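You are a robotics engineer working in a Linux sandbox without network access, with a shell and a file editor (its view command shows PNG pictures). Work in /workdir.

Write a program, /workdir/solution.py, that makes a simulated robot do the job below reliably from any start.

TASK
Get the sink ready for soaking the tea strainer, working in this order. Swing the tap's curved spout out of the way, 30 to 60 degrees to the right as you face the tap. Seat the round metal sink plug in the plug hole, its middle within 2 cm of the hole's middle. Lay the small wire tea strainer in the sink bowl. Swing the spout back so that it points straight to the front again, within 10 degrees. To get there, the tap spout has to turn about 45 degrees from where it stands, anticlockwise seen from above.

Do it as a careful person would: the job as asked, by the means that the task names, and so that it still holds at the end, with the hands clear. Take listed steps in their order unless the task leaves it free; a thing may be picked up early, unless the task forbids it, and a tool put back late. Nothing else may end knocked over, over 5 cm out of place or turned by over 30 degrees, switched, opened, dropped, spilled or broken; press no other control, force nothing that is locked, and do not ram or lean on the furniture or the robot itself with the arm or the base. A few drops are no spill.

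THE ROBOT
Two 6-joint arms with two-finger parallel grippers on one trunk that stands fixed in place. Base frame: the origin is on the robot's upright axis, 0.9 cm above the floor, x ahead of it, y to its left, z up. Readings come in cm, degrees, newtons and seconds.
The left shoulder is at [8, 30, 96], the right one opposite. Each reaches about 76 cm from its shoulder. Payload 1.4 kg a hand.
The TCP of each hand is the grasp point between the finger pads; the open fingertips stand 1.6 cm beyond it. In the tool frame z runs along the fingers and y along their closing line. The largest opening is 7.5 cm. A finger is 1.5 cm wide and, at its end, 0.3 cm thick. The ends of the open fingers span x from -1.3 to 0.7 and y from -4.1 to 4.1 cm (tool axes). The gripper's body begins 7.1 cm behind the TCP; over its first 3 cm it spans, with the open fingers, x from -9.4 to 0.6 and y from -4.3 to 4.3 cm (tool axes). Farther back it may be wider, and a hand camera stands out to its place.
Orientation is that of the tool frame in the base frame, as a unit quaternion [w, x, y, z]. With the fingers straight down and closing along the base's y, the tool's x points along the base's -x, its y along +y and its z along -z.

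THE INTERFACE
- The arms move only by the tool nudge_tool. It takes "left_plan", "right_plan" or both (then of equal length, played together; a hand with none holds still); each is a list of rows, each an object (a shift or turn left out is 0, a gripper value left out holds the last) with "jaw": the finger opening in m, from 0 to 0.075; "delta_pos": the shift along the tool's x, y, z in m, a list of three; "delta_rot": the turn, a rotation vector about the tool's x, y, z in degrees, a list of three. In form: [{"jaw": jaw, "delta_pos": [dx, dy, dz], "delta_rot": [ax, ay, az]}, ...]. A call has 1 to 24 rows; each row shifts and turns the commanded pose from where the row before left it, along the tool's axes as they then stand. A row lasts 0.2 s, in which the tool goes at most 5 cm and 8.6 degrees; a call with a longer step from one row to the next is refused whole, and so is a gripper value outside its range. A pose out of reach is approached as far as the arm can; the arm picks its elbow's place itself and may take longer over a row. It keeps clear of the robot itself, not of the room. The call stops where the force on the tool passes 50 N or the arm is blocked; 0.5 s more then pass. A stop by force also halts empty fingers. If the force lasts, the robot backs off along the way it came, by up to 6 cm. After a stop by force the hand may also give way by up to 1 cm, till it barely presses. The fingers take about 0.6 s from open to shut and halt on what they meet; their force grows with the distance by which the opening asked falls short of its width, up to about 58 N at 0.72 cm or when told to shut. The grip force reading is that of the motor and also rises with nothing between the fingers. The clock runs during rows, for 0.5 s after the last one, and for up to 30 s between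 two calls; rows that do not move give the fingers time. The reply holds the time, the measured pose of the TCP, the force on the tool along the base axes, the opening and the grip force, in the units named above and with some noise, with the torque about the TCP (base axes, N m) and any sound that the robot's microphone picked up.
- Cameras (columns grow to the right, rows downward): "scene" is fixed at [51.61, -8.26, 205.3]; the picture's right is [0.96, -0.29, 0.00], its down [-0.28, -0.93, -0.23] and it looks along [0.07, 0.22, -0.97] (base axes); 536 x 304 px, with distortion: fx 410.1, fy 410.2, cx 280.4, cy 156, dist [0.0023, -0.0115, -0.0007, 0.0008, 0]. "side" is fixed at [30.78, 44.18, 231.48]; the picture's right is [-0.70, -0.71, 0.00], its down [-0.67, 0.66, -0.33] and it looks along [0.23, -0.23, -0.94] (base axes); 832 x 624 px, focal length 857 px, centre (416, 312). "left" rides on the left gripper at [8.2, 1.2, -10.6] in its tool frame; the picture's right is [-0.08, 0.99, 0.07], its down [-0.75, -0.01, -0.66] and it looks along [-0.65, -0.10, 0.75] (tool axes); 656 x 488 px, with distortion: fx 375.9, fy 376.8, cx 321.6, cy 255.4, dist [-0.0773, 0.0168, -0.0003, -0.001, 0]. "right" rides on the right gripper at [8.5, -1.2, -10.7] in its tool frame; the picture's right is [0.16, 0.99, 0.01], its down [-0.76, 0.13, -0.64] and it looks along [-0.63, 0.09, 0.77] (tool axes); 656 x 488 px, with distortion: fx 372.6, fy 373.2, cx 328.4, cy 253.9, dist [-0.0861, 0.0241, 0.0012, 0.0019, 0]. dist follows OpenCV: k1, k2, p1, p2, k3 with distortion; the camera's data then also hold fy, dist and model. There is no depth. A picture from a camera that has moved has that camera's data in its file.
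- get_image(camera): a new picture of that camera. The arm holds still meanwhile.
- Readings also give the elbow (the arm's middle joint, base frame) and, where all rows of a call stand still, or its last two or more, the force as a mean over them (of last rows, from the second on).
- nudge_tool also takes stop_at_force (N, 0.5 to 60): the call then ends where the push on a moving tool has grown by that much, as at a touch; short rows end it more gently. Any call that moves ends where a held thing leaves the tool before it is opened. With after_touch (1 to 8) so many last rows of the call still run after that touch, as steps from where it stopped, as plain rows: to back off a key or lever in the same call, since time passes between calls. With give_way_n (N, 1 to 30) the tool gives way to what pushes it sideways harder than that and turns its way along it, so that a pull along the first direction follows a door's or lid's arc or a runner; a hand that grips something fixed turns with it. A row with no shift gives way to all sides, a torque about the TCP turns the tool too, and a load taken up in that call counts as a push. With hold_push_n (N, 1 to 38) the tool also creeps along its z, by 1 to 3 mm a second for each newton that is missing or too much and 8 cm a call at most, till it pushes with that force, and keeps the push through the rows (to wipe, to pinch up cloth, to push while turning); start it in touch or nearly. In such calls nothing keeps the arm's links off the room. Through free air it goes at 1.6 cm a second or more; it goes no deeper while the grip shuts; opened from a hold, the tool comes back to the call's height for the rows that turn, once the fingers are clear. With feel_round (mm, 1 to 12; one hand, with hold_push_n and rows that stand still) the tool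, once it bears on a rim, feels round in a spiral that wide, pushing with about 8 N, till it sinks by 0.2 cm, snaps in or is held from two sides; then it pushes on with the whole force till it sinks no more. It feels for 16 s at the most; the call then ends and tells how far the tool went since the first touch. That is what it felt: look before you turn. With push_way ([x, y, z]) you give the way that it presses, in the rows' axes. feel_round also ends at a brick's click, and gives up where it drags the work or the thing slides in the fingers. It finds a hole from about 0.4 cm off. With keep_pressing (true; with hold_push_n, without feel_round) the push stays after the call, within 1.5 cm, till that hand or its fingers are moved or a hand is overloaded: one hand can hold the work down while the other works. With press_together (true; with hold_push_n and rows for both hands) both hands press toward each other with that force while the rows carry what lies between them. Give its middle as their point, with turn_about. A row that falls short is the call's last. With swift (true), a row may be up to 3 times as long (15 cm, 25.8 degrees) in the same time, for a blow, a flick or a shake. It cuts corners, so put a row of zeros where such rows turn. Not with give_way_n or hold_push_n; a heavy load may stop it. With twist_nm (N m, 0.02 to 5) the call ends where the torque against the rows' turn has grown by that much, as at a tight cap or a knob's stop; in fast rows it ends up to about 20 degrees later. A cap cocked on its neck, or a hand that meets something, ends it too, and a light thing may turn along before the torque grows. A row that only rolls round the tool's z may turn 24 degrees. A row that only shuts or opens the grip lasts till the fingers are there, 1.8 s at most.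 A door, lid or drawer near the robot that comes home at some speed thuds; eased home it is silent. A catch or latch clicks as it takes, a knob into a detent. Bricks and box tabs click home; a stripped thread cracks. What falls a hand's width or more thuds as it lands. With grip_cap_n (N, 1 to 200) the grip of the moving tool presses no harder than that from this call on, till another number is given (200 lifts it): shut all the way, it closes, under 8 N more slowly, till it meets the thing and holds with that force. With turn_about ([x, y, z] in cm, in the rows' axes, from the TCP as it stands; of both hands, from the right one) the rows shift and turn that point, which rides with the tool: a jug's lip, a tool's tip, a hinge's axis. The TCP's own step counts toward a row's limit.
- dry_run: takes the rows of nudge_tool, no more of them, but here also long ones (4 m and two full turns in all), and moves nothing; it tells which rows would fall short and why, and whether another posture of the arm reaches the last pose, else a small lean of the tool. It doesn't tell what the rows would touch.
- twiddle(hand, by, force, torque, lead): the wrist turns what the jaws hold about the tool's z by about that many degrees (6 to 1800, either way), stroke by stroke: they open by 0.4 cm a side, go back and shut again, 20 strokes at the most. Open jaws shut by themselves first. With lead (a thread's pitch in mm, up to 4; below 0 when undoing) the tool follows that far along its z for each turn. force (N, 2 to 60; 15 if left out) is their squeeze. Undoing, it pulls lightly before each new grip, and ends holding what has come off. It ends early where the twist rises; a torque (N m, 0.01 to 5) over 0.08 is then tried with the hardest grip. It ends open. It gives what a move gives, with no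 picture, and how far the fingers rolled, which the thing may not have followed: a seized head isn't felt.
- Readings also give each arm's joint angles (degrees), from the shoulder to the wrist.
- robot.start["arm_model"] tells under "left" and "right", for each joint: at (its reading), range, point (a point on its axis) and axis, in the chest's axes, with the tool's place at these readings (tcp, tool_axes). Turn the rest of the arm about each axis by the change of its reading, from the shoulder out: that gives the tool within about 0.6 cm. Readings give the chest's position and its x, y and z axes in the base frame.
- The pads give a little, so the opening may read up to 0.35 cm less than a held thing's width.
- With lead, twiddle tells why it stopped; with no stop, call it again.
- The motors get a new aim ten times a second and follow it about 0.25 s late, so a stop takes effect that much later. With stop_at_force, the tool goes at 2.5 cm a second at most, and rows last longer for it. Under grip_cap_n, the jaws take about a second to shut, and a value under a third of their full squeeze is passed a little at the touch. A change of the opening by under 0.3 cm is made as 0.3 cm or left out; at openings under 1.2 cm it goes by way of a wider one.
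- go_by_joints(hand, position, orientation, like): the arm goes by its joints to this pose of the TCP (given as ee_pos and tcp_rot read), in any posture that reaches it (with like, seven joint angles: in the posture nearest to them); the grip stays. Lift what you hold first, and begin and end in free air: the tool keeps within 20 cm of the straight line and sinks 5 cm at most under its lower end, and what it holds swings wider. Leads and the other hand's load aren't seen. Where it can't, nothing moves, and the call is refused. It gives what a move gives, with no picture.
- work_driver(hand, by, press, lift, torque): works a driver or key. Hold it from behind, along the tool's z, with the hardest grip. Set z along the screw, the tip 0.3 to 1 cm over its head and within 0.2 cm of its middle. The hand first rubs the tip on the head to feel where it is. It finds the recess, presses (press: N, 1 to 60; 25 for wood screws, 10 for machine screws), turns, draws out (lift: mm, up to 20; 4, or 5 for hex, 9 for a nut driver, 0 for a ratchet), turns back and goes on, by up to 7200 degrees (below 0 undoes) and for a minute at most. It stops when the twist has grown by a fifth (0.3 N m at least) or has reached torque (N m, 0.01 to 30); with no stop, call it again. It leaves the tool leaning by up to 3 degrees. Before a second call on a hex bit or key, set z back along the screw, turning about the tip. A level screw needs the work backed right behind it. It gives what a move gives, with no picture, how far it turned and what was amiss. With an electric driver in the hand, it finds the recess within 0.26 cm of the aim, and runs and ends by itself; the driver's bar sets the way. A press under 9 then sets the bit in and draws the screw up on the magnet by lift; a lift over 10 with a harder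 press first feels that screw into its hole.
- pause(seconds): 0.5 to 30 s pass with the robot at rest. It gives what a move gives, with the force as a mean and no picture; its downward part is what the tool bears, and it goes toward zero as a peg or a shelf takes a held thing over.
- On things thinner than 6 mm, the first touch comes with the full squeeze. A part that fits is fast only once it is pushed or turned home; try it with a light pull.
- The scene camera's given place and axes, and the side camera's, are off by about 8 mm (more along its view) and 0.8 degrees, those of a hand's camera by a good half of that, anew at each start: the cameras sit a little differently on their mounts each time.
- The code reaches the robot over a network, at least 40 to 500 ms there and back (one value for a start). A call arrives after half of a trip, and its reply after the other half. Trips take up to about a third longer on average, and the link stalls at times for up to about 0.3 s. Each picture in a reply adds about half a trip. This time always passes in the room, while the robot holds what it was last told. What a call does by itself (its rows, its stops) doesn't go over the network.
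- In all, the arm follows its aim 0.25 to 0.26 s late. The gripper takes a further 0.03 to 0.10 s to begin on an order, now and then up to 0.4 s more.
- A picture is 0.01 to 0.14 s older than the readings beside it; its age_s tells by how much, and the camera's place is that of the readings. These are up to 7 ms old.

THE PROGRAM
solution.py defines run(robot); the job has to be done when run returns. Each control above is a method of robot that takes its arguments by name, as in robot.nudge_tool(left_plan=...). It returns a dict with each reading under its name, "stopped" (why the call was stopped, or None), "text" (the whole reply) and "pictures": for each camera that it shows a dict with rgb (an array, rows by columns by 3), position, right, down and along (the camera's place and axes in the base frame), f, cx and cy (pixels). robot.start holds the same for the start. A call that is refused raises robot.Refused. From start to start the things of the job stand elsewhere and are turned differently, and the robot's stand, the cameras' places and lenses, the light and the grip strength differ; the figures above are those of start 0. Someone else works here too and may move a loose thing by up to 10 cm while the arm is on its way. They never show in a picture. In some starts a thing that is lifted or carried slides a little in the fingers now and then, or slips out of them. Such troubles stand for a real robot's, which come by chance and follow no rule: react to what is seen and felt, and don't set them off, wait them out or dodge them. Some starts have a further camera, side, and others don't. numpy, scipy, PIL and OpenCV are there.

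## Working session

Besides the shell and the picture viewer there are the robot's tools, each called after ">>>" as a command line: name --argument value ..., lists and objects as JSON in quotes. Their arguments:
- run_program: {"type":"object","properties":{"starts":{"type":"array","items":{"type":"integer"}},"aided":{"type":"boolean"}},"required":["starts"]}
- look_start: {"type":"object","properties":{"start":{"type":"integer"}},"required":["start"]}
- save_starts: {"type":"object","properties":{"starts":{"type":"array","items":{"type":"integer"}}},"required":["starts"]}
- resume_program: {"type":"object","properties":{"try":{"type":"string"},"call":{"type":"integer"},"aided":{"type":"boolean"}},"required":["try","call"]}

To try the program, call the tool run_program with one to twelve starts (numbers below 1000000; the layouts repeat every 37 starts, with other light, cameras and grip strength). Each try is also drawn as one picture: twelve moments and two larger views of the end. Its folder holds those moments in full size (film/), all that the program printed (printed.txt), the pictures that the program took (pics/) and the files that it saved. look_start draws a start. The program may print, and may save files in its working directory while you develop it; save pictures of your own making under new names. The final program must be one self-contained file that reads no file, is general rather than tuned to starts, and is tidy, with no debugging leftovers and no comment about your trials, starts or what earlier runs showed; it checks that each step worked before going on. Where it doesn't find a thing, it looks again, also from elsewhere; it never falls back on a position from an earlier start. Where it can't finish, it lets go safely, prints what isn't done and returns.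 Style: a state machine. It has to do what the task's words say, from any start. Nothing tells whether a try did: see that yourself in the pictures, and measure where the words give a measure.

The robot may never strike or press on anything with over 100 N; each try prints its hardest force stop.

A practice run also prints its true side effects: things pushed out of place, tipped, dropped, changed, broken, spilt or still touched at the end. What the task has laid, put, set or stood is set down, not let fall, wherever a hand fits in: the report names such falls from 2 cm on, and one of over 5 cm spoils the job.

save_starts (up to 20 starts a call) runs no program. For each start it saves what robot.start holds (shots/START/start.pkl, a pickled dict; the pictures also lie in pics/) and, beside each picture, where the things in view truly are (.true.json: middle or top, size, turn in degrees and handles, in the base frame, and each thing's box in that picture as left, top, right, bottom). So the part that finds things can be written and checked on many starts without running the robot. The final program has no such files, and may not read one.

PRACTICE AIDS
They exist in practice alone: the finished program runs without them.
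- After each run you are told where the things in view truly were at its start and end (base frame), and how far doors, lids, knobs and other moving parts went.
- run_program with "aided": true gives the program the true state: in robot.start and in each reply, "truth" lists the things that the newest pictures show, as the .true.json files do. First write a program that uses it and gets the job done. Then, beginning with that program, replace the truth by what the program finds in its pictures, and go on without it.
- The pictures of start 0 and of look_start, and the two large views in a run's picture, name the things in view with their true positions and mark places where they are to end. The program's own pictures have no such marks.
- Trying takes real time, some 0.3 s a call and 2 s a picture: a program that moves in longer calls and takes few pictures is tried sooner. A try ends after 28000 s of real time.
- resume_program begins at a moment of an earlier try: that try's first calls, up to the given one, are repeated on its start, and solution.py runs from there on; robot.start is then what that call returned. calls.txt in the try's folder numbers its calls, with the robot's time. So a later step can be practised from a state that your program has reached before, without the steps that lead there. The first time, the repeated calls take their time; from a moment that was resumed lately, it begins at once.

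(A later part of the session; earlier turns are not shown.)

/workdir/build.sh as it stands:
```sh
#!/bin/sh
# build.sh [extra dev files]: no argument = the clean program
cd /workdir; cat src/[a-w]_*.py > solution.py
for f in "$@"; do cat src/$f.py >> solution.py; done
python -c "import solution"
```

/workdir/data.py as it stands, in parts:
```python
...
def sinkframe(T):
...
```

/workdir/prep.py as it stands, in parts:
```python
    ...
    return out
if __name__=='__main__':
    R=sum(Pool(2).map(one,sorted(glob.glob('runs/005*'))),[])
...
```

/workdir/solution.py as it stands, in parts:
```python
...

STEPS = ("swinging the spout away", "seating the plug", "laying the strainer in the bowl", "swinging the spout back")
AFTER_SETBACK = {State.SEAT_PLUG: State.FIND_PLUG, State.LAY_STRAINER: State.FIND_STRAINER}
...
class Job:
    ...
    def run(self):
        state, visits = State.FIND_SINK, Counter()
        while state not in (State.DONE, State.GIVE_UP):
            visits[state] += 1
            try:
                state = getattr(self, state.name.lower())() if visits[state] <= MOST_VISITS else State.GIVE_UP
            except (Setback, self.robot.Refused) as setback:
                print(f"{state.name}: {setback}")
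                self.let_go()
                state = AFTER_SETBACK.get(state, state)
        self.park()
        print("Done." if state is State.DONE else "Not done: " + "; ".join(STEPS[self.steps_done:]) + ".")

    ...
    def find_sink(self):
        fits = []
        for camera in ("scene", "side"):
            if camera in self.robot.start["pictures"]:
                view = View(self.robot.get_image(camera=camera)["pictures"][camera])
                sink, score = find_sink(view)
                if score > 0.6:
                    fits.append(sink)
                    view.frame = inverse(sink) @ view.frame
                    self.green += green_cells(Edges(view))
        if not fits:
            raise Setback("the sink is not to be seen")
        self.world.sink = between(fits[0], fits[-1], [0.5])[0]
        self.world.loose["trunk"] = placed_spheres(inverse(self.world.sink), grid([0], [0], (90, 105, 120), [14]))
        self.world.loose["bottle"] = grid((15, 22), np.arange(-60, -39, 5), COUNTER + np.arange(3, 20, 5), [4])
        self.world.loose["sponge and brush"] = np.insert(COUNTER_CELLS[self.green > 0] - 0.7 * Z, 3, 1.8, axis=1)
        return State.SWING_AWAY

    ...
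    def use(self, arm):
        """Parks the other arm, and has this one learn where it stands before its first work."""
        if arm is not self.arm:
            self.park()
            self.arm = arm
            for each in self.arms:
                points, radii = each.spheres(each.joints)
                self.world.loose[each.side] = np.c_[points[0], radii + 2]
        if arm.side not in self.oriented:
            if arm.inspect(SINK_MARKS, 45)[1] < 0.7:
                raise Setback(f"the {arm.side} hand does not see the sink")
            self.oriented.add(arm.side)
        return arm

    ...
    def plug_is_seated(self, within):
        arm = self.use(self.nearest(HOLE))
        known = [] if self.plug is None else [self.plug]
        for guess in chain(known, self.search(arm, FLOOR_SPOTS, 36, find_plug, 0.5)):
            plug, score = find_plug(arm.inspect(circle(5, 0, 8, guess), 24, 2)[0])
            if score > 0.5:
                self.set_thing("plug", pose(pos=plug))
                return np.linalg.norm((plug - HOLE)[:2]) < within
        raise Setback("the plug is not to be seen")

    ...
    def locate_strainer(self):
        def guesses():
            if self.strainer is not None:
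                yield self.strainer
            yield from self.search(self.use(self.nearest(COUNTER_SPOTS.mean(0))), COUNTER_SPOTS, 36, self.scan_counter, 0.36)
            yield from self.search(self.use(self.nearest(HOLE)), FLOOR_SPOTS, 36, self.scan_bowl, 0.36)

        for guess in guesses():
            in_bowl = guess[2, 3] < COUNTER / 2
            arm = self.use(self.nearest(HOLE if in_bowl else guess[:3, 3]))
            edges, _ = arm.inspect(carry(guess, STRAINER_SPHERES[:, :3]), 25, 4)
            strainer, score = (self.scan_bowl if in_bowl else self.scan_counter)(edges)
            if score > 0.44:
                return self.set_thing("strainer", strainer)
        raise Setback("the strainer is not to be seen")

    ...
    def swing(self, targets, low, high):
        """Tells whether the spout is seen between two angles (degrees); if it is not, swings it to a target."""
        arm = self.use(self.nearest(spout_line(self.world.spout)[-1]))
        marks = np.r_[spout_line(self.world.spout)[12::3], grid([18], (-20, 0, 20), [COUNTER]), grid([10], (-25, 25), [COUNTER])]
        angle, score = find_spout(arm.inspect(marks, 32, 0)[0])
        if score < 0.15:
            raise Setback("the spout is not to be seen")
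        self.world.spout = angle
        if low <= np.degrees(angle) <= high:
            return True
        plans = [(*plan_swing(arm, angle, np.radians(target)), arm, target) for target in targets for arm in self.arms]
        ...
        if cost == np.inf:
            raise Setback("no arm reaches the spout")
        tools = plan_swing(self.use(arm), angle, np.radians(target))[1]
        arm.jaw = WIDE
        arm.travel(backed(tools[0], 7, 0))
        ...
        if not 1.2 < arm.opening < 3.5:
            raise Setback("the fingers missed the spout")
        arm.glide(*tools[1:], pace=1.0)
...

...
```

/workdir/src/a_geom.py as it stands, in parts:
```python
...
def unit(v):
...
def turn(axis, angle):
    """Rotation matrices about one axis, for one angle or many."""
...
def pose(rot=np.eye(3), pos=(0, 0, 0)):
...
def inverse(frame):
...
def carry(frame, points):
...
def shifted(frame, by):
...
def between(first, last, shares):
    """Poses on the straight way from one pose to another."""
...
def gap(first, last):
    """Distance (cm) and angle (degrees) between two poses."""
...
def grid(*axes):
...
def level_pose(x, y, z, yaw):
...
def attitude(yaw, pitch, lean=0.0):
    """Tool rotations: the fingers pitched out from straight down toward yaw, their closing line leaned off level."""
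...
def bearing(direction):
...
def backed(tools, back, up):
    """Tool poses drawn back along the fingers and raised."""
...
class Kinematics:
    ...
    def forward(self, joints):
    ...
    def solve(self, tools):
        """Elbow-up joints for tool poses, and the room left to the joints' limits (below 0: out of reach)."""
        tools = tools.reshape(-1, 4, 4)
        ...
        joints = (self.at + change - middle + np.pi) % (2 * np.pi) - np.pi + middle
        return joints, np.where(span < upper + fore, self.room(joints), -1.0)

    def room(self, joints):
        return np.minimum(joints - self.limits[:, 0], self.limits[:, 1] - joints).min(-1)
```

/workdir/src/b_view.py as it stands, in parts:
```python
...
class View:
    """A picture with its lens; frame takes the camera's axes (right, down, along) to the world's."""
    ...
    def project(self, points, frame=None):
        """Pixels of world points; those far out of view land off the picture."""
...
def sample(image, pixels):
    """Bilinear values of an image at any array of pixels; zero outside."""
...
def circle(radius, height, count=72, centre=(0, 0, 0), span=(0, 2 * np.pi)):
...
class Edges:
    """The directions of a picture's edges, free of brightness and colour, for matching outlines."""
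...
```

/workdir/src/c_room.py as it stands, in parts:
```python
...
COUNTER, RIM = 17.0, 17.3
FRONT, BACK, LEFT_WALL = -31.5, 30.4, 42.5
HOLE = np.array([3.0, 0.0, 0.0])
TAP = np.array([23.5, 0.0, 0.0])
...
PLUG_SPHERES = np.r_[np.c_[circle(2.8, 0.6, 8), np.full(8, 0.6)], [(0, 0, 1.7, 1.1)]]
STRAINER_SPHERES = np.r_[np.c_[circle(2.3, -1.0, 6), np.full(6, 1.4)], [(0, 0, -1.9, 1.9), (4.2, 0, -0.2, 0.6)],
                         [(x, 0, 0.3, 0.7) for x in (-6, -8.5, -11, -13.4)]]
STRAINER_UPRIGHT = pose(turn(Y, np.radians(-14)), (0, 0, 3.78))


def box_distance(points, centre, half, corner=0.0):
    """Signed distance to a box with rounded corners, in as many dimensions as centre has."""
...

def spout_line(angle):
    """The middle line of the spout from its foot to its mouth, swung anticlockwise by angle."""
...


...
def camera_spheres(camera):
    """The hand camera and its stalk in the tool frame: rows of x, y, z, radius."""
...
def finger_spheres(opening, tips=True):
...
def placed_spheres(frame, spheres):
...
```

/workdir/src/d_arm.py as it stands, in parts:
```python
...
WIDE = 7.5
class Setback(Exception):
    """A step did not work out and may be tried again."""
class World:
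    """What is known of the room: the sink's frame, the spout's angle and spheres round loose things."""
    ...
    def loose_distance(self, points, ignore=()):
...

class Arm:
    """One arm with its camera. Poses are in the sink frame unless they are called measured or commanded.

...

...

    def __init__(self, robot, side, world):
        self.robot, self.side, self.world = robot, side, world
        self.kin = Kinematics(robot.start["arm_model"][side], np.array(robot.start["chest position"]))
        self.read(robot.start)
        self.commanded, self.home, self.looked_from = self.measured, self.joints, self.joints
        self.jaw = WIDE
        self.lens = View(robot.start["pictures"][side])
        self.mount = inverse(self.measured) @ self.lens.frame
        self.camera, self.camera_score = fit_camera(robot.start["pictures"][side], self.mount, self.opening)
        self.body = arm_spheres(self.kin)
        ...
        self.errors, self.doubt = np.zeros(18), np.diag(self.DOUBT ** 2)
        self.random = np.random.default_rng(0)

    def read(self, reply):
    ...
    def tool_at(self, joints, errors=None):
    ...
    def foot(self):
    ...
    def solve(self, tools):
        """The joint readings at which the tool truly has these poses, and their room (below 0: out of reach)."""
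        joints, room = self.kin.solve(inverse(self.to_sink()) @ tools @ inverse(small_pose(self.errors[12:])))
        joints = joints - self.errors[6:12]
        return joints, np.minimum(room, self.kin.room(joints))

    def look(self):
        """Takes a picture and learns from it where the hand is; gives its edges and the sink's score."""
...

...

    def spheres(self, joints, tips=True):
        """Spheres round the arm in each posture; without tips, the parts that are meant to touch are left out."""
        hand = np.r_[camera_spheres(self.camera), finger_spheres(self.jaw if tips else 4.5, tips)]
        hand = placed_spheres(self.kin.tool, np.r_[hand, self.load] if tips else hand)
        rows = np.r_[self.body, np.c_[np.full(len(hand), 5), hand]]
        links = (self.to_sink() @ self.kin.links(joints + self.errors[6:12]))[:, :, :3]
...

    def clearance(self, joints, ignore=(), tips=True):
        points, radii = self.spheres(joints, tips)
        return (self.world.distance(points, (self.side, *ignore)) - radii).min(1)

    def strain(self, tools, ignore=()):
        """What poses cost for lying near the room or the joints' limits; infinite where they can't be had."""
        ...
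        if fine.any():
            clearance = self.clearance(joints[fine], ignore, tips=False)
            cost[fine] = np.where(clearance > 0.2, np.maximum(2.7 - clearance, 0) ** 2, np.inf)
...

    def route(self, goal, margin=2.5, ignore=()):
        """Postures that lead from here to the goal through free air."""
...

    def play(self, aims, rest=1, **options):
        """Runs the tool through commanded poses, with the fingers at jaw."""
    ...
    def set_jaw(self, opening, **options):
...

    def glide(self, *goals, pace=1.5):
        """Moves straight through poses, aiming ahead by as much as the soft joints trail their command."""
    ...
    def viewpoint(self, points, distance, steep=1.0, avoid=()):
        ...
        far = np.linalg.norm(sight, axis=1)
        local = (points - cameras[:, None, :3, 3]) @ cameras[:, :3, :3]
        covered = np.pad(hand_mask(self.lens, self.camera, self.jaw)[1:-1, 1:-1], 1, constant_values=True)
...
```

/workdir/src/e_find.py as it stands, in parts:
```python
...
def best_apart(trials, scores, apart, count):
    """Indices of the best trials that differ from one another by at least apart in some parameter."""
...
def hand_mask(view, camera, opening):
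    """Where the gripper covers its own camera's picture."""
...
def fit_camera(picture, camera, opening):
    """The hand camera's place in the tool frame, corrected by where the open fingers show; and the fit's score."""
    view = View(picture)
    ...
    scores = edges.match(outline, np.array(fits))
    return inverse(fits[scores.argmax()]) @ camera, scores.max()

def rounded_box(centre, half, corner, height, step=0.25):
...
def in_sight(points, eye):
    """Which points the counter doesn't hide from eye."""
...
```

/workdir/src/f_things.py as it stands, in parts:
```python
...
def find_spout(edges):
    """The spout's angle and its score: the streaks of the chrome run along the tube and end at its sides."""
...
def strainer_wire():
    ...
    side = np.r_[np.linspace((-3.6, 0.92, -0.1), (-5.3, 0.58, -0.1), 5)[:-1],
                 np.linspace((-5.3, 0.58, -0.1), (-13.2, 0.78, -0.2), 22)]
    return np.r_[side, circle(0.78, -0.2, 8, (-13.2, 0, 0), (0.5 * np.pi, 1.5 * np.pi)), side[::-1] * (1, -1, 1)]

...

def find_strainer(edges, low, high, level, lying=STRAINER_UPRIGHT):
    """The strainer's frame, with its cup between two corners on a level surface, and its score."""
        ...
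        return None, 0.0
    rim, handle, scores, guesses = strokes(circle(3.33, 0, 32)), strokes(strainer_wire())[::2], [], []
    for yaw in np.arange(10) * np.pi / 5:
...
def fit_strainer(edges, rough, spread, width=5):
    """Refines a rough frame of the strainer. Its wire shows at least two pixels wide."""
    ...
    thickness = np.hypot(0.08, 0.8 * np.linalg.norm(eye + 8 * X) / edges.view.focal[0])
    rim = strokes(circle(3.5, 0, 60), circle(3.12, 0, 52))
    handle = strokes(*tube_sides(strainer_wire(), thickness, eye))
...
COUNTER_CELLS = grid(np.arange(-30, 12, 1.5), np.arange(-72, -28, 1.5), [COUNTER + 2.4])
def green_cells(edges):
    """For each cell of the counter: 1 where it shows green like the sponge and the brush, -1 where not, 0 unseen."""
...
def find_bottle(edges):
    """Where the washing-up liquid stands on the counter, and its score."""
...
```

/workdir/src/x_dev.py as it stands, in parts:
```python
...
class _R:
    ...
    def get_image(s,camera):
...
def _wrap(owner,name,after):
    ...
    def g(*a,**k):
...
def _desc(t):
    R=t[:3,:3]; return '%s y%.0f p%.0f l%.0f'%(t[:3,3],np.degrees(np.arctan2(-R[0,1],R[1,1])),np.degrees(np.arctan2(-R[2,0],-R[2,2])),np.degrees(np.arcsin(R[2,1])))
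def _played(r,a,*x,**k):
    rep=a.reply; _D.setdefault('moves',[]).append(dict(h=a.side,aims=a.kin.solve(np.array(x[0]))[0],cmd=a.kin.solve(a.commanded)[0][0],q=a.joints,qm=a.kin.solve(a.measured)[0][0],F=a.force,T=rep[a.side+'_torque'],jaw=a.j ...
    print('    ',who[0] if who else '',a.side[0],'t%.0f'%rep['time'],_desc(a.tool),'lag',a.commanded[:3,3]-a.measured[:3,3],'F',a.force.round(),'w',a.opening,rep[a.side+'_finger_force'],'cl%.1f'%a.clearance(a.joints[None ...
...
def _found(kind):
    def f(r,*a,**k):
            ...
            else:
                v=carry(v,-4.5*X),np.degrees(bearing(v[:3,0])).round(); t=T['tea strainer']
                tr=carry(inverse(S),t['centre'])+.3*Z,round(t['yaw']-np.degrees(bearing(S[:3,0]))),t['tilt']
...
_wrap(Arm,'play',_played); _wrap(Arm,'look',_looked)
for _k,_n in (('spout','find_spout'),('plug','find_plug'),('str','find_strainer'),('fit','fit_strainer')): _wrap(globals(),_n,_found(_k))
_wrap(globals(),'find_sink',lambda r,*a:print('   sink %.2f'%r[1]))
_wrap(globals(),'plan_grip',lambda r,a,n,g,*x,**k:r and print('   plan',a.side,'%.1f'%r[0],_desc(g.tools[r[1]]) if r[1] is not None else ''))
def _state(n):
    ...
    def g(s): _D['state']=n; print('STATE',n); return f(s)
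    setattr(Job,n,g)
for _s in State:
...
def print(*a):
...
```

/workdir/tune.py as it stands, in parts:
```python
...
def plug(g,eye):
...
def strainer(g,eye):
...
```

```bash
cd /workdir && cp -r src tmp/src_v1 && python - <<'E'
def sub(f,*pairs):
    s=open('src/'+f).read()
    for a,b in zip(pairs[::2],pairs[1::2]):
        assert s.count(a)==1,(f,a,s.count(a)); s=s.replace(a,b)
    open('src/'+f,'w').write(s)
sub('a_geom.py','''"""Elbow-up joints for tool poses, and the room left to the joints' limits (below 0: out of reach)."""''','''"""Elbow-up joints for tool poses, and whether the arm is long enough for them."""''',
'return joints, np.where(span < upper + fore, self.room(joints), -1.0)','return joints, span < upper + fore',
'''    def room(self, joints):
''','''    def levers(self, joints):
        """How fast the TCP rises with each joint, in each posture."""
        heights = [self.forward(joints + step)[:, 2, 3] for step in 1e-4 * np.eye(6)]
        return (heights - self.forward(joints)[:, 2, 3]).T / 1e-4

    def room(self, joints):
''')
sub('c_room.py','''STRAINER_UPRIGHT = pose(turn(Y, np.radians(-14)), (0, 0, 3.78))
''','''STRAINER_FEET = np.array([(-14.1, 0, -0.3), (-14.1, 0, 0.05), (3.5, 0, 0.05), (-0.9, 0, -3.8)])
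UPRIGHT = pose(turn(Y, np.radians(-13.8)), (0, 0, 3.9))
OVERTURNED = pose(turn(X, np.pi), (0, 0, 0.15))
''','''[(0, 0, -1.9, 1.9), (4.2, 0, -0.2, 0.6)]''','''[(0, 0, -2.0, 1.9), (4.2, 0, -0.2, 0.6)]''',
'''[(x, 0, 0.3, 0.7) for x in (-6, -8.5, -11, -13.4)]]''','''grid((-6, -8.5, -11, -13.6), (-0.5, 0.5), [-0.1], [0.4])]''',
'''def spout_line(''','''def level_under(points):
    return np.where(box_distance(points, (0, 0), (18.45, 22.97), 4.85) < 0, 0.0, COUNTER)


def spout_line(''')
sub('f_things.py','lying=STRAINER_UPRIGHT','lying','circle(3.5, 0, 60), circle(3.12, 0, 52)','circle(3.55, 0, 60), circle(3.16, 0, 52)','circle(3.33, 0, 32)','circle(3.37, 0, 32)',
'(-13.2, 0.78, -0.2), 22','(-13.4, 0.78, -0.2), 22','8, (-13.2, 0, 0)','8, (-13.4, 0, 0)')
sub('e_find.py','''show; and the fit's score."""''','''show."""''','''@ camera, scores.max()''','''@ camera''')
s=open('src/d_arm.py').read()
head=s[:s.index('    def route(')]
head=head.replace("""        self.commanded, self.home, self.looked_from = self.measured, self.joints, self.joints
        self.jaw = WIDE
""","""        self.commanded, self.looked_from = self.measured, self.joints
        self.jaw, self.way_out = WIDE, None
""").replace("self.camera, self.camera_score =","self.camera =").replace("""        self.random = np.random.default_rng(0)
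""","""        self.poor_eyes = []
        self.random = np.random.default_rng(0)
""").replace("""        joints, room = self.kin.solve(inverse(self.to""","""        joints, reached = self.kin.solve(inverse(self.to""").replace("np.minimum(room, self.kin.room(joints))","np.where(reached, self.kin.room(joints), -1.0)")
head=head.replace('''    def look(self):''','''    def postures(self, tools):
        """Joint readings for tool poses; where one can't be had, the fingers are pitched farther out until it can."""
        tools = np.reshape(tools, (-1, 4, 4))
        across = np.cross(tools[-1, :3, 3] - self.foot, Z)
        joints, room = self.solve(tools)
        for angle in np.radians(np.arange(1.5, 31, 1.5)):
            short = room < 0.015
            if not short.any():
                return joints
            joints[short], room[short] = self.solve(pose(turn(across, angle) @ tools[short, :3, :3], tools[short, :3, 3]))
        raise Setback(f"the {self.side} arm does not reach")

    def look(self):''')
tail='''    def route(self, goal, margin):
        """Postures that lead from here to the goal through free air; a load stays over the counter or the bowl."""
        ends = np.array([self.joints, goal])
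        end_tools = self.kin.forward(ends)
        end_room = self.clearance(ends)
        brink = min(FRONT + 10, self.tool_at(ends)[:, 0, 3].min() - 2) if len(self.load) else -np.inf

        def free(joints):
            away = np.linalg.norm(self.kin.forward(joints)[:, None, :3, 3] - end_tools[:, :3, 3], axis=2)
            needed = np.minimum(margin, (end_room - 0.3 + 0.15 * away).min(1))
            return (self.clearance(joints) >= needed) & (self.tool_at(joints)[:, 0, 3] > brink)

        near = np.repeat(end_tools, 600, 0)
        widths = self.random.uniform(0.2, 1, (len(near), 1))
        swings = Rotation.from_rotvec(widths * self.random.normal(0, 0.45, (len(near), 3))).as_matrix()
        shifts = widths * self.random.uniform((-16, -12, 0), (10, 12, 34), (len(near), 3))
        vias, reached = self.kin.solve(pose(swings @ near[:, :3, :3], near[:, :3, 3] + shifts))
        vias = self.random.permutation(vias[reached & (self.kin.room(vias) > 0.06)])
        way = shortest_way(np.r_[ends, vias[free(vias)][:140]], free)
        if way is None:
            raise Setback(f"no free way for the {self.side} arm")
        for _ in range(25):
            first, last = np.sort(self.random.choice(len(way), 2, replace=False))
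            shortcut = leg(way[first], way[last])
            if free(shortcut).all():
                way = np.r_[way[:first], shortcut, way[last + 1:]]
        return way

''' + s[s.index('    def play('):s.index('    def glide(')] + '''    def glide(self, *goals, pace=1.5, push=0):
        """Moves straight through poses, aiming ahead by as much as the soft joints trail their command.

        With push (N), the joints are wound up to press straight down that hard meanwhile.
        """
        way = [self.tool]
        for goal in goals:
            far, angle = gap(way[-1], goal)
            count = max(1, int(np.ceil(max(far / pace, angle / (3 * pace)))))
            way += list(between(way[-1], goal, np.arange(1, count + 1) / count))
        here = self.kin.solve(self.measured)[0]
        joints, aims = np.r_[here, self.postures(way[1:])], []
        lag = np.clip(self.kin.solve(self.commanded)[0] - here, -0.045, 0.045)[0]
        for posture, step in zip(joints, np.diff(joints, axis=0, prepend=here)):
            lag += np.clip(step / 0.012, -1, 1) * np.maximum(self.FRICTION - np.sign(step) * lag, 0)
            aims.append(posture + lag)
        if push:
            pushes = push * np.r_[0.25, 0.5, 0.75, 1, np.ones(len(aims)), 0.7, 0.35, 0]
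            aims = np.array([aims[0]] * 4 + aims + [aims[-1]] * 3)
            aims -= pushes[:, None] * self.kin.levers(aims) / self.STIFFNESS
        self.play(self.kin.forward(np.clip(aims, *self.kin.limits.T)))

    def settle(self, goal, within=0.25, pace=1.0):
        for _ in range(4):
            self.glide(goal, pace=pace)
            if gap(self.tool, goal)[0] < within:
                break

    def travel(self, joints, pace=3.5, margin=2.5):
        """Goes to a posture through free air, the slower the nearer it comes to anything."""
        postures = self.route(joints, margin)
        way, paces = self.kin.forward(postures), np.clip(0.5 * self.clearance(postures), 1.3, pace)
        aims, last = [], self.commanded
        for step, following, most in zip(way[1:-1], way[2:], paces[2:]):
            far, angle = gap(last, following)
            if far > most or angle > 2.2 * most:
                aims.append(step)
                last = step
        self.play(aims + [way[-1]])

    def park(self):
        """Draws the hand in to the shoulder, high up and to the side where there is room."""
        outward = -np.sign(self.kin.foot[1]) * np.radians([35, 20, 50, 5, -10, -25])
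        postures = self.TUCKED + np.outer(outward, np.eye(6)[0])
        self.travel(postures[np.minimum(self.clearance(postures), 9).argmax()])

    def grasp(self, tool, way_in, force):
        """Comes in to a pose from an offset (back, up) and shuts the fingers there."""
        self.way_out = (self.jaw, way_in)
        self.settle(backed(tool, *way_in), 0.35)
        self.settle(tool, 0.3)
        self.set_jaw(0, grip_cap_n=force)

    def release(self):
        """Opens the fingers and leaves the way they came."""
        (jaw, (back, up)), self.way_out, self.load = self.way_out, None, self.load[:0]
        self.set_jaw(jaw)
        self.glide(backed(self.tool, 1.9 * back, 1.9 * up))

    def viewpoint(self, points, distance, way):
        """A posture in which the hand camera shows the points from about that far, looking about that way."""
        middle = points.mean(0)
        ahead = carry(self.world.sink, middle) - self.kin.foot
        yaw = self.kin.at[0] + (bearing(ahead) - self.kin.heading) * self.kin.axes[0, 2]
        centre = np.array([yaw, 0.3, 1.35, 0.8, np.pi / 2, 0])
        joints = centre + self.random.uniform(-1, 1, (40000, 6)) * (0.7, 0.9, 0.75, 0.65, 0.8, 1.6)
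        cameras = self.tool_at(joints) @ self.camera
        sight = middle - cameras[:, :3, 3]
        local = (points - cameras[:, None, :3, 3]) @ cameras[:, :3, :3]
        covered = np.pad(hand_mask(self.lens, self.camera, self.jaw)[1:-1, 1:-1], 1, constant_values=True)
        freedom = np.float32(np.minimum(ndimage.distance_transform_edt(~covered) / 30, 1))
        shown = sample(freedom, self.lens.project(local, np.eye(4)))
        scores = (unit(sight) @ way - 2 * np.abs(np.log(np.linalg.norm(sight, axis=1) / distance))
                  - 0.15 * np.abs(joints - self.joints).sum(1) - 0.15 * np.abs(joints - centre)[:, 4:].sum(1))
        for eye in self.poor_eyes:
            scores -= 0.3 * np.maximum(8 - np.linalg.norm(cameras[:, :3, 3] - eye, axis=1), 0)
        best = np.argsort(-scores - 6 * shown.mean(1))[:2500]
        best = best[self.clearance(joints[best]) > 3.5]
        if not len(best):
            raise Setback(f"no viewpoint for the {self.side} hand")
        scores = [scores[k] + 6 * (shown[k] * in_sight(points, cameras[k, :3, 3])).mean() for k in best]
        return joints[best[np.argmax(scores)]]

    def inspect(self, points, distance, way):
        self.jaw = WIDE
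        self.travel(self.viewpoint(points, distance, way))
        return self.look()

    def shun_viewpoint(self):
        self.poor_eyes.append((self.tool @ self.camera)[:3, 3])
'''
head=head.replace('''class Arm:''','''def leg(first, last):
    return np.linspace(first, last, int(np.abs(last - first).max() / 0.02) + 2)


def shortest_way(nodes, free):
    """Free postures from the first node to the second by way of the others, or None."""
    cost = np.linalg.norm((nodes[:, None] - nodes) * [5, 4, 3, 2, 2, 1], axis=2) + 0.3
    for _ in range(3000):
        total, toward_goal = csgraph.dijkstra(cost, indices=1, return_predecessors=True)
        if not np.isfinite(total[0]):
            break
        way, node = [nodes[:1]], 0
        while node != 1:
            step = toward_goal[node]
            way.append(leg(nodes[node], nodes[step])[1:])
            if not (free(way[-1][::6]).all() and free(way[-1]).all()):
                cost[node, step] = cost[step, node] = np.inf
                break
            node = step
        else:
            return np.concatenate(way)
    return None


class Arm:''').replace('''
    def __init__(self, robot, side, world):''','''    TUCKED = np.radians([0, -22, 108, 84, 90, 0])

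    def __init__(self, robot, side, world):''')
open('src/d_arm.py','w').write(head+tail)
E
cat > src/g_plan.py <<'E'


# ---------------------------------------------------------------- choosing grips and places

WAY_IN = (1.0, 2.3)
HOVER = (2.5, 4.5)


@dataclass
class Grips:
    """Ways to take a thing: the tool's poses, the thing's frame in the shut hand, its width there, and the costs."""

    tools: np.ndarray
    held: np.ndarray
    widths: np.ndarray
    costs: np.ndarray


class Thing:
    """A loose thing of the job: where it was last seen, and what went wrong with it so far."""

    name, spheres = "", None

    def __init__(self, world):
        self.world, self.frame = world, None
        self.missed_at, self.failed_tools = None, []

    def put(self, frame):
        self.frame = frame
        self.world.loose[self.name] = placed_spheres(frame, self.spheres)

    def plan_place(self, arm, held, places):
        """The cost and the tool pose of the best of the places for the thing when it is held so."""
        tools = places[0] @ inverse(held)
        costs = places[1] + arm.strain(tools, self.ignored)
        best = np.argsort(costs)[:100]
        costs = costs[best] + 0.5 * arm.strain(backed(tools[best], *WAY_IN), self.ignored)
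        return costs.min(), tools[best[costs.argmin()]]

    def plan_grip(self, arm, places):
        """The cost and the index of the best grip from which the thing can also be put down."""
        grips = self.grips()
        tips = (grips.tools @ grid([0], (-2.4, 2.4), (-1, 1.2), [1]).T)[:, :3].transpose(0, 2, 1)
        crowding = np.maximum(1.5 - self.world.loose_distance(tips, self.ignored).min(1), 0)
        costs = (grips.costs + 2 * crowding ** 2 + self.distrust(grips.tools) + arm.strain(grips.tools, self.ignored)
                 + 0.5 * arm.strain(backed(grips.tools, HOVER[0], WAY_IN[1]), self.ignored))
        best = (np.inf, None)
        for k in best_apart(grips.held[:, :3].reshape(-1, 12), -costs, np.tile((0.15, 0.15, 0.15, 2.5), 3), 40):
            if costs[k] < best[0]:
                cost = costs[k] + self.plan_place(arm, grips.held[k], places)[0]
                best = (cost, k) if cost < best[0] else best
        return best

    def plan_drag(self, arm):
        """The cost and the tool pose with which the shut fingertips best draw the thing toward the arm."""
        tip = self.hook(unit((arm.foot - self.frame[:3, 3]) * (1, 1, 0)))
        yaw, pitch, roll = np.radians(grid(np.arange(-20, 21, 5), np.arange(30, 71, 2), np.arange(-80, 81, 10))).T
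        rots = attitude(bearing(tip - arm.foot) + yaw, pitch) @ turn(Z, roll)
        tools = pose(rots, tip - rots @ (0.3, 0, 1.5))
        costs = 4 * pitch ** 2 + roll ** 2 + self.distrust(tools) + arm.strain(tools, self.ignored, opening=0)
        return costs.min(), tools[costs.argmin()]

    def distrust(self, tools):
        return sum(4 * np.exp(-(((tools - failed) * (3, 3, 3, 0.3)) ** 2).sum((1, 2))) for failed in self.failed_tools)

    @property
    def ignored(self):
        return self.name, "left", "right"


class Plug(Thing):
    name, spheres = "plug", PLUG_SPHERES

    def off_hole(self):
        return np.linalg.norm(self.frame[:2, 3] - HOLE[:2])

    def refit(self, edges):
        middle, score = find_plug(edges, self.frame[:3, 3], 2)
        return pose(pos=middle) if score > 0.4 else None

    def hook(self, toward):
        return self.frame[:3, 3] + 2.1 * toward + 0.9 * Z

    def grips(self):
        """Grips of the knob."""
        yaw, pitch, lean = np.radians(grid(np.arange(-180, 180, 8), np.arange(-12, 61, 4), (-20, -10, 0, 10, 20))).T
        held = inverse(pose(attitude(0 * yaw, pitch, lean), 2.6 * Z))
        return Grips(self.frame @ pose(turn(Z, yaw)) @ inverse(held), held, np.full(len(yaw), 2.0),
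                     2 * (pitch - 0.2) ** 2 + 40 * lean ** 2)

    def places(self, other):
        """Frames in which the plug may be set down, and their costs: on the hole, or else on the way there."""
        share, yaw, tilt = grid((1, 0.7, 0.4), np.radians(np.arange(-180, 180, 6)), np.radians((-4, 0, 4))).T
        spots = HOLE + np.outer(1 - share, (self.frame[:3, 3] - HOLE) * (1, 1, 0)) + np.outer(np.abs(tilt), 2 * Z)
        return level_pose(*spots.T, yaw) @ pose(turn(Y, tilt)), 30 * (1 - share) + 1000 * tilt ** 2


class Strainer(Thing):
    name, spheres = "strainer", STRAINER_SPHERES

    def in_bowl(self):
        return self.frame[2, 3] < COUNTER / 2

    def lying(self):
        return UPRIGHT if self.frame[2, 2] > 0 else OVERTURNED

    def refit(self, edges):
        frame, score = fit_strainer(edges, self.frame, (0.5, 0.5, 0.3, 0.02, 0.01, 0.02))
        return frame if score > 0.33 else None

    def hook(self, toward):
        return self.frame[:3, 3] + 0.5 * toward - 1.8 * Z

    def grips(self):
        parts = [self.handle_grips()] + ([self.rim_grips()] if self.lying() is UPRIGHT else [])
        return Grips(*map(np.concatenate, zip(*parts)))

    def handle_grips(self):
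        """Grips across the handle. In a skew one the closing fingers turn the strainer square to themselves."""
        options = grid((-6, -8), (0, 180), np.arange(-20, 21, 10), np.arange(-10, 56, 5))
        along, (way, skew, pitch) = options[:, 0], np.radians(options[:, 1:].T)
        points = carry(self.frame, np.outer(along, X))
        points[:, 2] = np.maximum(points[:, 2], level_under(points) + 1.6 * np.cos(pitch) + 0.5 * np.sin(pitch) - 0.2)
        square = bearing(self.frame[:3, 0]) + way
        return (pose(attitude(square + skew, pitch), points), inverse(pose(attitude(square, pitch), points)) @ self.frame,
                np.full(len(way), 1.75), 2 * (pitch - 0.2) ** 2 + 8 * skew ** 2 + 0.1 * way - 0.1 * along)

    def rim_grips(self):
        """Pinches of the cup's rim, away from the handle."""
        around, side, pitch = np.radians(grid(np.arange(-120, 121, 10), (-90, 90), np.arange(0, 56, 5))).T
        points = carry(self.frame, 3.2 * turn(Z, around) @ X) - np.outer(0.5 * np.sin(pitch), Z)
        tools = pose(attitude(bearing(self.frame[:3, 0]) + around + side, pitch), points)
        return tools, inverse(tools) @ self.frame, np.full(len(side), 0.5), 2 * (pitch - 0.2) ** 2 + 3 + np.cos(around)

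    def places(self, other):
        return [np.concatenate(part) for part in zip(self.bowl_places(), self.relay_places(other))]

    def footprints(self, frames):
        return self.spheres[:, :3] @ frames[:, :3, :3].transpose(0, 2, 1) + frames[:, None, :3, 3]

    def bowl_places(self):
        """Frames in which it may be laid on the bowl's floor, clear of the walls and the plug, and their costs."""
        x, y, yaw = grid(np.arange(-12, 13, 2), np.arange(-16, 17, 2), np.radians(np.arange(-180, 180, 10))).T
        frames = level_pose(x, y, 0, yaw) @ self.lying()
        points = self.footprints(frames)
        free = np.minimum(-box_distance(points, (0, 0), (17, 21.5), 4), box_distance(points, HOLE[:2], (4, 4), 4))
        free = (free - self.spheres[:, 3]).min(1)
        frames, costs = frames[free > 1.2], 0.5 * np.maximum(3.5 - free[free > 1.2], 0) ** 2
        frames = (frames[:, None] @ pose(turn(Y, np.radians([-10, -5, 0, 8, 16])))).reshape(-1, 4, 4)
        frames[:, 2, 3] = -(frames[:, 2, :3] @ STRAINER_FEET.T).min(1)
        return frames, (costs[:, None] + (5, 1, 0, 1, 5)).ravel()

    def relay_places(self, other):
        """Frames on the counter from which the other arm can take it on, and their costs."""
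        x, y, yaw = grid(np.arange(-26, 8, 3), np.arange(-44, -8, 3), np.radians(np.arange(-180, 180, 15))).T
        frames = level_pose(x, y, COUNTER, yaw) @ self.lying()
        points = self.footprints(frames)
        on_top = np.minimum(box_distance(points, (0, 0), (19, 23.5), 5), points[..., 0] - FRONT - 2).min(1) > 1.5
        frames = frames[on_top & (self.world.loose_distance(points, self.ignored).min(1) > 3.5)]
        handles, heading = frames[:, :3, 3] - 6 * frames[:, :3, 0], bearing(frames[:, :3, 0])
        costs = np.min([other.strain(pose(attitude(heading + way, pitch), handles), self.ignored) + 0.3 * way + pitch
                        for way in (0, np.pi) for pitch in (0.35, 0.55, 0.75)], 0)
        usable = (costs < 6) & (not self.in_bowl())
        return frames[usable], costs[usable] + 8


def plan_swing(arm, first, last):
    """The cost and the tool poses of the best way to lead the spout by its mouth from one angle to another."""
    options = grid(np.radians(np.arange(-80, 81, 5)), np.radians(np.arange(50, 126, 5)), (1, 0.5, 0), (0.7, -0.3))
    yaw, pitch, follow, depth = options.T
    ignored = ("spout", "left", "right")

    def tools(angle):
        mouth = spout_line(angle)[-1] + 2.7 * Z
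        return backed(pose(attitude(yaw + follow * angle, pitch), mouth), -depth[:, None], 0)

    costs = (pitch - np.pi / 2) ** 2 + 1.5 * (1 - follow) + 3 * (0.7 - depth)
    for angle in (first, last):
        costs += (0.8 * (yaw - (1 - follow) * angle) ** 2 + arm.strain(tools(angle), ignored)
                  + arm.strain(backed(tools(angle), 7, 0), ignored))
    return costs.min(), [tools(angle)[costs.argmin()] for angle in np.linspace(first, last, 10)]
E
cat > src/h_job.py <<'E'


# ---------------------------------------------------------------- the job

class State(Enum):
    FIND_SINK = auto()
    SWING_AWAY = auto()
    FIND_PLUG = auto()
    TAKE_PLUG = auto()
    SEAT_PLUG = auto()
    FIND_STRAINER = auto()
    TAKE_STRAINER = auto()
    LAY_STRAINER = auto()
    CHECK_PLUG = auto()
    SWING_BACK = auto()
    DONE = auto()
    GIVE_UP = auto()


STEPS = ("swinging the spout away", "seating the plug", "laying the strainer in the bowl", "swinging the spout back")
AFTER_SETBACK = {State.TAKE_PLUG: State.FIND_PLUG, State.TAKE_STRAINER: State.FIND_STRAINER}
MOST_VISITS = 10
SINK_MARKS = np.r_[rounded_box((0, 0), (18, 22), 5, COUNTER, 10), grid((-2, 14), (-15, 0, 15), [0])]
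TAP_MARKS = np.r_[grid([18], (-20, 0, 20), [COUNTER]), grid([10], (-25, 25), [COUNTER])]
FLOOR_SPOTS = grid((-14, -7, 0, 7, 14), (-18, -9, 0, 9, 18), [0])
COUNTER_SPOTS = grid((-20, -9, 2, 13), (-26, -35, -44, -53), [COUNTER + 2])


class Job:
    def __init__(self, robot):
        self.robot, self.world = robot, World()
        self.arms = [Arm(robot, side, self.world) for side in ("left", "right")]
        self.plug, self.strainer = Plug(self.world), Strainer(self.world)
        self.arm, self.oriented = None, set()
        self.held = None
        self.strainer_fell = False
        self.green, self.bottle_score = np.zeros(len(COUNTER_CELLS)), 0.45
        self.visits, self.steps_done = Counter(), 0

    def run(self):
        state = State.FIND_SINK
        while state not in (State.DONE, State.GIVE_UP):
            self.visits[state] += 1
            if self.visits[state] > MOST_VISITS:
                state = State.GIVE_UP
            else:
                state = self.attempt(getattr(self, state.name.lower())) or AFTER_SETBACK.get(state, state)
        if self.arm:
            self.attempt(self.let_go)
            self.attempt(self.arm.park)
        print("Done." if state is State.DONE else "Not done: " + "; ".join(STEPS[self.steps_done:]) + ".")

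    def attempt(self, action):
        try:
            return action()
        except (Setback, self.robot.Refused) as setback:
            print(f"Setback in {action.__name__}: {setback}")
            return None

    # ------------------------------------------------------------ states

    def find_sink(self):
        views = [self.fixed_view(camera) for camera in ("scene", "side") if camera in self.robot.start["pictures"]]
        if self.visits[State.FIND_SINK] > 2:
            views += [arm.look_out() for arm in self.arms]
        fits = []
        for view in views:
            sink, score = find_sink(view)
            if score > 0.7:
                fits.append(sink)
                view.frame = inverse(sink) @ view.frame
                self.note_green(Edges(view), 1.0)
        if not fits:
            raise Setback("the sink is not to be seen")
        self.world.sink = between(fits[0], fits[-1], [0.5])[0]
        self.world.loose["trunk"] = placed_spheres(inverse(self.world.sink), grid([0], [0], (90, 105, 120), [14]))
        self.world.loose["bottle"] = grid((15, 22), np.arange(-60, -39, 5), COUNTER + np.arange(3, 20, 5), [4])
        return State.SWING_AWAY

    def swing_away(self):
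        if not 35 <= self.measure_spout() <= 55:
            self.swing((45, 41, 38))
            return State.SWING_AWAY
        self.steps_done = 1
        return State.FIND_PLUG

    def find_plug(self):
        self.locate_plug()
        if self.plug.off_hole() > 0.8 + 0.1 * self.visits[State.SEAT_PLUG]:
            return State.TAKE_PLUG
        self.steps_done = 2
        return State.FIND_STRAINER

    def take_plug(self):
        return State.SEAT_PLUG if self.take(self.plug) else State.FIND_PLUG

    def seat_plug(self):
        self.set_down(self.plug, push=8)
        return State.FIND_PLUG

    def find_strainer(self):
        self.locate_strainer()
        if not self.strainer.in_bowl() or (self.strainer_fell and self.visits[State.TAKE_STRAINER] < 5):
            return State.TAKE_STRAINER
        self.steps_done = 3
        return State.CHECK_PLUG

    def take_strainer(self):
        return State.LAY_STRAINER if self.take(self.strainer) else State.FIND_STRAINER

    def lay_strainer(self):
        self.strainer_fell = not self.set_down(self.strainer, push=3)
        return State.FIND_STRAINER

    def check_plug(self):
        self.locate_plug()
        if self.plug.off_hole() < 1.2 + 0.07 * self.visits[State.SEAT_PLUG]:
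            return State.SWING_BACK
        self.steps_done = 1
        return State.TAKE_PLUG

    def swing_back(self):
        if abs(self.measure_spout()) <= 5:
            return State.DONE
        self.swing((0,))
        return State.SWING_BACK

    # ------------------------------------------------------------ the arms

    def other(self, arm):
        return self.arms[arm is self.arms[0]]

    def nearest(self, point):
        return min(self.arms, key=lambda arm: np.linalg.norm((arm.foot - point)[:2]) - 8 * (arm is self.arm))

    def use(self, arm):
        """Frees the hands, gets the other arm out of the way, and has this one learn where it stands."""
        self.let_go()
        other = self.other(arm)
        if arm is not self.arm:
            arm.note_place()
            if other is self.arm or box_distance(other.tool[:3, 3], (0, -15), (-FRONT, 45)) < 0:
                other.park()
            other.note_place()
            self.arm = arm
        if arm.side not in self.oriented:
            if arm.inspect(SINK_MARKS, 45, -Z)[1] < 0.7:
                arm.shun_viewpoint()
                raise Setback(f"the {arm.side} hand does not see the sink")
            self.oriented.add(arm.side)
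        return arm

    def let_go(self):
        """Lowers what the hand may hold onto the surface beneath, and takes the fingers off it."""
        arm = self.arm
        if arm and arm.way_out:
            if arm.holds():
                load = placed_spheres(arm.tool, arm.load)
                arm.settle(shifted(arm.tool, -(load[:, 2] - load[:, 3] - level_under(load)).min() * Z), 0.5)
            arm.release()

    # ------------------------------------------------------------ looking

    def fixed_view(self, camera):
        return View(self.robot.get_image(camera=camera)["pictures"][camera])

    def note_green(self, edges, weight):
        self.green += weight * green_cells(edges)
        self.world.loose["sponge and brush"] = np.insert(COUNTER_CELLS[self.green > 0] - 0.7 * Z, 3, 1.8, axis=1)

    def measure_spout(self):
        line = spout_line(self.world.spout)
        arm = self.use(self.nearest(line[-1]))
        way = 3 * turn(Z, 0.5 * self.world.spout) @ X - 1.5 * Z
        angle, score = find_spout(arm.inspect(np.r_[line[12::3], TAP_MARKS], 34, way)[0])
        if score < 0.15:
            arm.shun_viewpoint()
            raise Setback("the spout is not to be seen")
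        self.world.spout = angle
        return np.degrees(angle)

    def sweep(self, spots, scan, least):
        """Looks over an area from one viewpoint after another, and yields the frames that scan finds there."""
        unseen = spots
        for _ in range(3):
            arm = self.use(self.nearest(spots.mean(0)))
            edges, _ = arm.inspect(unseen, 36, -3 * Z)
            seen = (sample(edges.open, edges.view.project(unseen)) > 0.5) & in_sight(unseen, edges.view.frame[:3, 3])
            unseen = spots if seen.all() else unseen[~seen]
            arm.shun_viewpoint()
            frame, score = scan(edges)
            if score > least:
                yield frame

    def confirm(self, thing, guess, scan, least):
        """Tells whether a close look at a guess shows the thing, and notes where."""
        points = carry(guess, thing.spheres[:, :3])
        arm = self.use(self.nearest(points.mean(0)))
        frame, score = scan(arm.inspect(np.r_[points, circle(6, 0, 6, points.mean(0))], 25, -3 * Z)[0])
        if score > least:
            thing.put(frame)
        else:
            arm.shun_viewpoint()
        return score > least

    def locate_plug(self):
        def scan(edges):
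            middle, score = find_plug(edges)
            return pose(pos=middle), score

        known = [] if self.plug.frame is None else [self.plug.frame]
        guesses = chain(known, self.sweep(FLOOR_SPOTS, scan, 0.48))
        if not any(self.confirm(self.plug, guess, scan, 0.5) for guess in guesses):
            raise Setback("the plug is not to be seen")

    def locate_strainer(self):
        known = [] if self.strainer.frame is None else [self.strainer.frame]
        areas = [self.sweep(spots, self.scan_for_strainer, 0.36) for spots in (COUNTER_SPOTS, FLOOR_SPOTS)]
        guesses = chain(known, *(areas[::-1] if known and self.strainer.in_bowl() else areas))
        if not any(self.confirm(self.strainer, guess, self.scan_for_strainer, 0.44) for guess in guesses):
            raise Setback("the strainer is not to be seen")

    def scan_for_strainer(self, edges):
        """Notes the other things on the counter; gives the strainer's likeliest frame and its score."""
        if edges.view.frame[2, 3] > COUNTER + 15:
            self.note_green(edges, 0.4)
            bottle, score = find_bottle(edges)
            if score > self.bottle_score:
                self.bottle_score = score
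                self.world.loose["bottle"] = grid([bottle[0]], [bottle[1]], COUNTER + np.arange(2, 19, 2), [3.8])
        areas = (((-30, -64), (26, -8), COUNTER), ((-15, -19.5), (15, 19.5), 0))
        return max((find_strainer(edges, *area, lying) for area in areas for lying in (UPRIGHT, OVERTURNED)),
                   key=lambda fit: fit[1])

    # ------------------------------------------------------------ handling

    def swing(self, targets):
        """Leads the spout by its mouth to the first of the angles (degrees) that an arm reaches well."""
        plans = [(plan_swing(arm, self.world.spout, np.radians(target))[0] + 0.3 * abs(target - targets[0]), arm, target)
                 for target in targets for arm in self.arms]
        cost, arm, target = min(plans, key=lambda plan: plan[0])
        if cost == np.inf:
            raise Setback("no arm reaches the spout")
        tools = plan_swing(self.use(arm), self.world.spout, np.radians(target))[1]
        arm.jaw = WIDE
        arm.travel(arm.postures(backed(tools[0], 7, 0))[0])
        arm.grasp(tools[0], (3.7, 0), 20)
        if not 1.2 < arm.opening < 3.5:
            raise Setback("the fingers missed the spout")
        try:
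            arm.glide(*tools[1:], pace=1.0)
            arm.settle(tools[-1], 0.6)
        finally:
            self.world.spout = bearing(TAP - arm.tool[:3, 3])
        arm.release()

    def take(self, thing):
        """Grips a thing with the arm that does it best and tells so, or draws it nearer if it is out of reach."""
        plans = [(*thing.plan_grip(arm, thing.places(self.other(arm))), arm) for arm in self.arms]
        cost, choice, arm = min(plans, key=lambda plan: plan[0] - (plan[2] is self.arm))
        if cost == np.inf:
            self.drag(thing)
            return False
        self.use(arm).jaw = thing.grips().widths[choice] + 2.5
        arm.travel(arm.postures(backed(thing.grips().tools[choice], *HOVER))[0])
        frame = thing.refit(arm.look()[0])
        if frame is not None:
            thing.put(frame)
        elif thing.missed_at is None or gap(thing.missed_at, thing.frame)[0] > 1.5:
            thing.missed_at = thing.frame
            raise Setback(f"the {thing.name} does not show where it was")
        grips = thing.grips()
        thing.failed_tools.append(grips.tools[choice])
        arm.grasp(grips.tools[choice], WAY_IN, 30)
        if arm.opening < 0.1 or abs(arm.opening - grips.widths[choice]) > 0.9:
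            raise Setback(f"the fingers missed the {thing.name}")
        thing.failed_tools.pop()
        del self.world.loose[thing.name]
        self.held = grips.held[choice]
        arm.load = placed_spheres(self.held, thing.spheres)
        return True

    def drag(self, thing):
        arm = min(self.arms, key=lambda each: thing.plan_drag(each)[0])
        cost, tool = thing.plan_drag(self.use(arm))
        if cost == np.inf:
            raise Setback(f"no arm reaches the {thing.name}")
        pull = 7 * unit((arm.foot - tool[:3, 3]) * (1, 1, 0))
        arm.jaw = 0
        arm.travel(arm.postures(backed(tool, *HOVER))[0])
        frame = thing.refit(arm.look()[0])
        if frame is not None:
            tool = shifted(tool, frame[:3, 3] - thing.frame[:3, 3])
        thing.failed_tools.append(tool)
        arm.grasp(tool, WAY_IN, 20)
        arm.glide(shifted(tool, pull), pace=0.7, push=4)
        thing.put(shifted(thing.frame, pull))
        arm.release()

    def set_down(self, thing, push):
        """Carries the held thing to its place, presses it lightly down and lets go; tells whether it was still held."""
        arm = self.arm
        if not arm.holds():
            frame = arm.tool @ self.held
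            thing.put(shifted(frame, (level_under(frame[:3, 3]) + 1 - frame[2, 3]) * Z))
            arm.release()
            return False
        cost, place = thing.plan_place(arm, self.held, thing.places(self.other(arm)))
        if cost == np.inf:
            self.let_go()
            return False
        arm.glide(shifted(arm.tool, 2.5 * Z), pace=1.0)
        arm.travel(arm.postures(shifted(place, 2.5 * Z))[0], pace=2.0, margin=2.0)
        arm.look()
        arm.settle(shifted(place, 1.2 * Z), 0.3)
        arm.settle(place, 0.45, pace=0.5)
        arm.glide(arm.tool, push=push)
        kept = arm.holds()
        thing.put(arm.tool @ self.held)
        arm.release()
        return kept


def run(robot):
    Job(robot).run()
E
python - <<'E'
def sub(f,*pairs):
    s=open('src/'+f).read()
    for a,b in zip(pairs[::2],pairs[1::2]):
        assert s.count(a)==1,(f,a,s.count(a)); s=s.replace(a,b)
    open('src/'+f,'w').write(s)
open('edit.py','w').write('''def sub(f,*pairs):
    s=open('/workdir/src/'+f).read()
    for a,b in zip(pairs[::2],pairs[1::2]):
        assert s.count(a)==1,(f,a,s.count(a)); s=s.replace(a,b)
    open('/workdir/src/'+f,'w').write(s)
''')
sub('d_arm.py','''    def spheres(self, joints, tips=True):
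        """Spheres round the arm in each posture; without tips, the parts that are meant to touch are left out."""
        hand = np.r_[camera_spheres(self.camera), finger_spheres(self.jaw if tips else 4.5, tips)]
        hand = placed_spheres(self.kin.tool, np.r_[hand, self.load] if tips else hand)
''','''    def look_out(self):
        """Draws the hand up and in, and gives a coarse view from there of what lies ahead, in the base frame."""
        lookout = self.kin.forward(np.radians([0, -35, 105, 70, 90, 0]))[0]
        raised = pose(self.measured[:3, :3], (*self.measured[:2, 3], max(self.measured[2, 3], 100)))
        self.play([raised, *between(raised, lookout, np.linspace(0.1, 1, 10))])
        picture = self.robot.get_image(camera=self.side)["pictures"][self.side]
        smaller = {name: picture[name] / 2 for name in ("f", "fy", "cx", "cy") if name in picture}
        return View({**picture, **smaller, "rgb": cv2.pyrDown(np.uint8(picture["rgb"]))})

    def holds(self):
        return len(self.load) > 0 and self.opening > 0.1

    def note_place(self):
        points, radii = self.spheres(self.joints)
        self.world.loose[self.side] = np.c_[points[0], radii + 2]

    def spheres(self, joints, opening=None):
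        """Spheres round the arm in each posture. Given an opening, the parts that are meant to touch are left out."""
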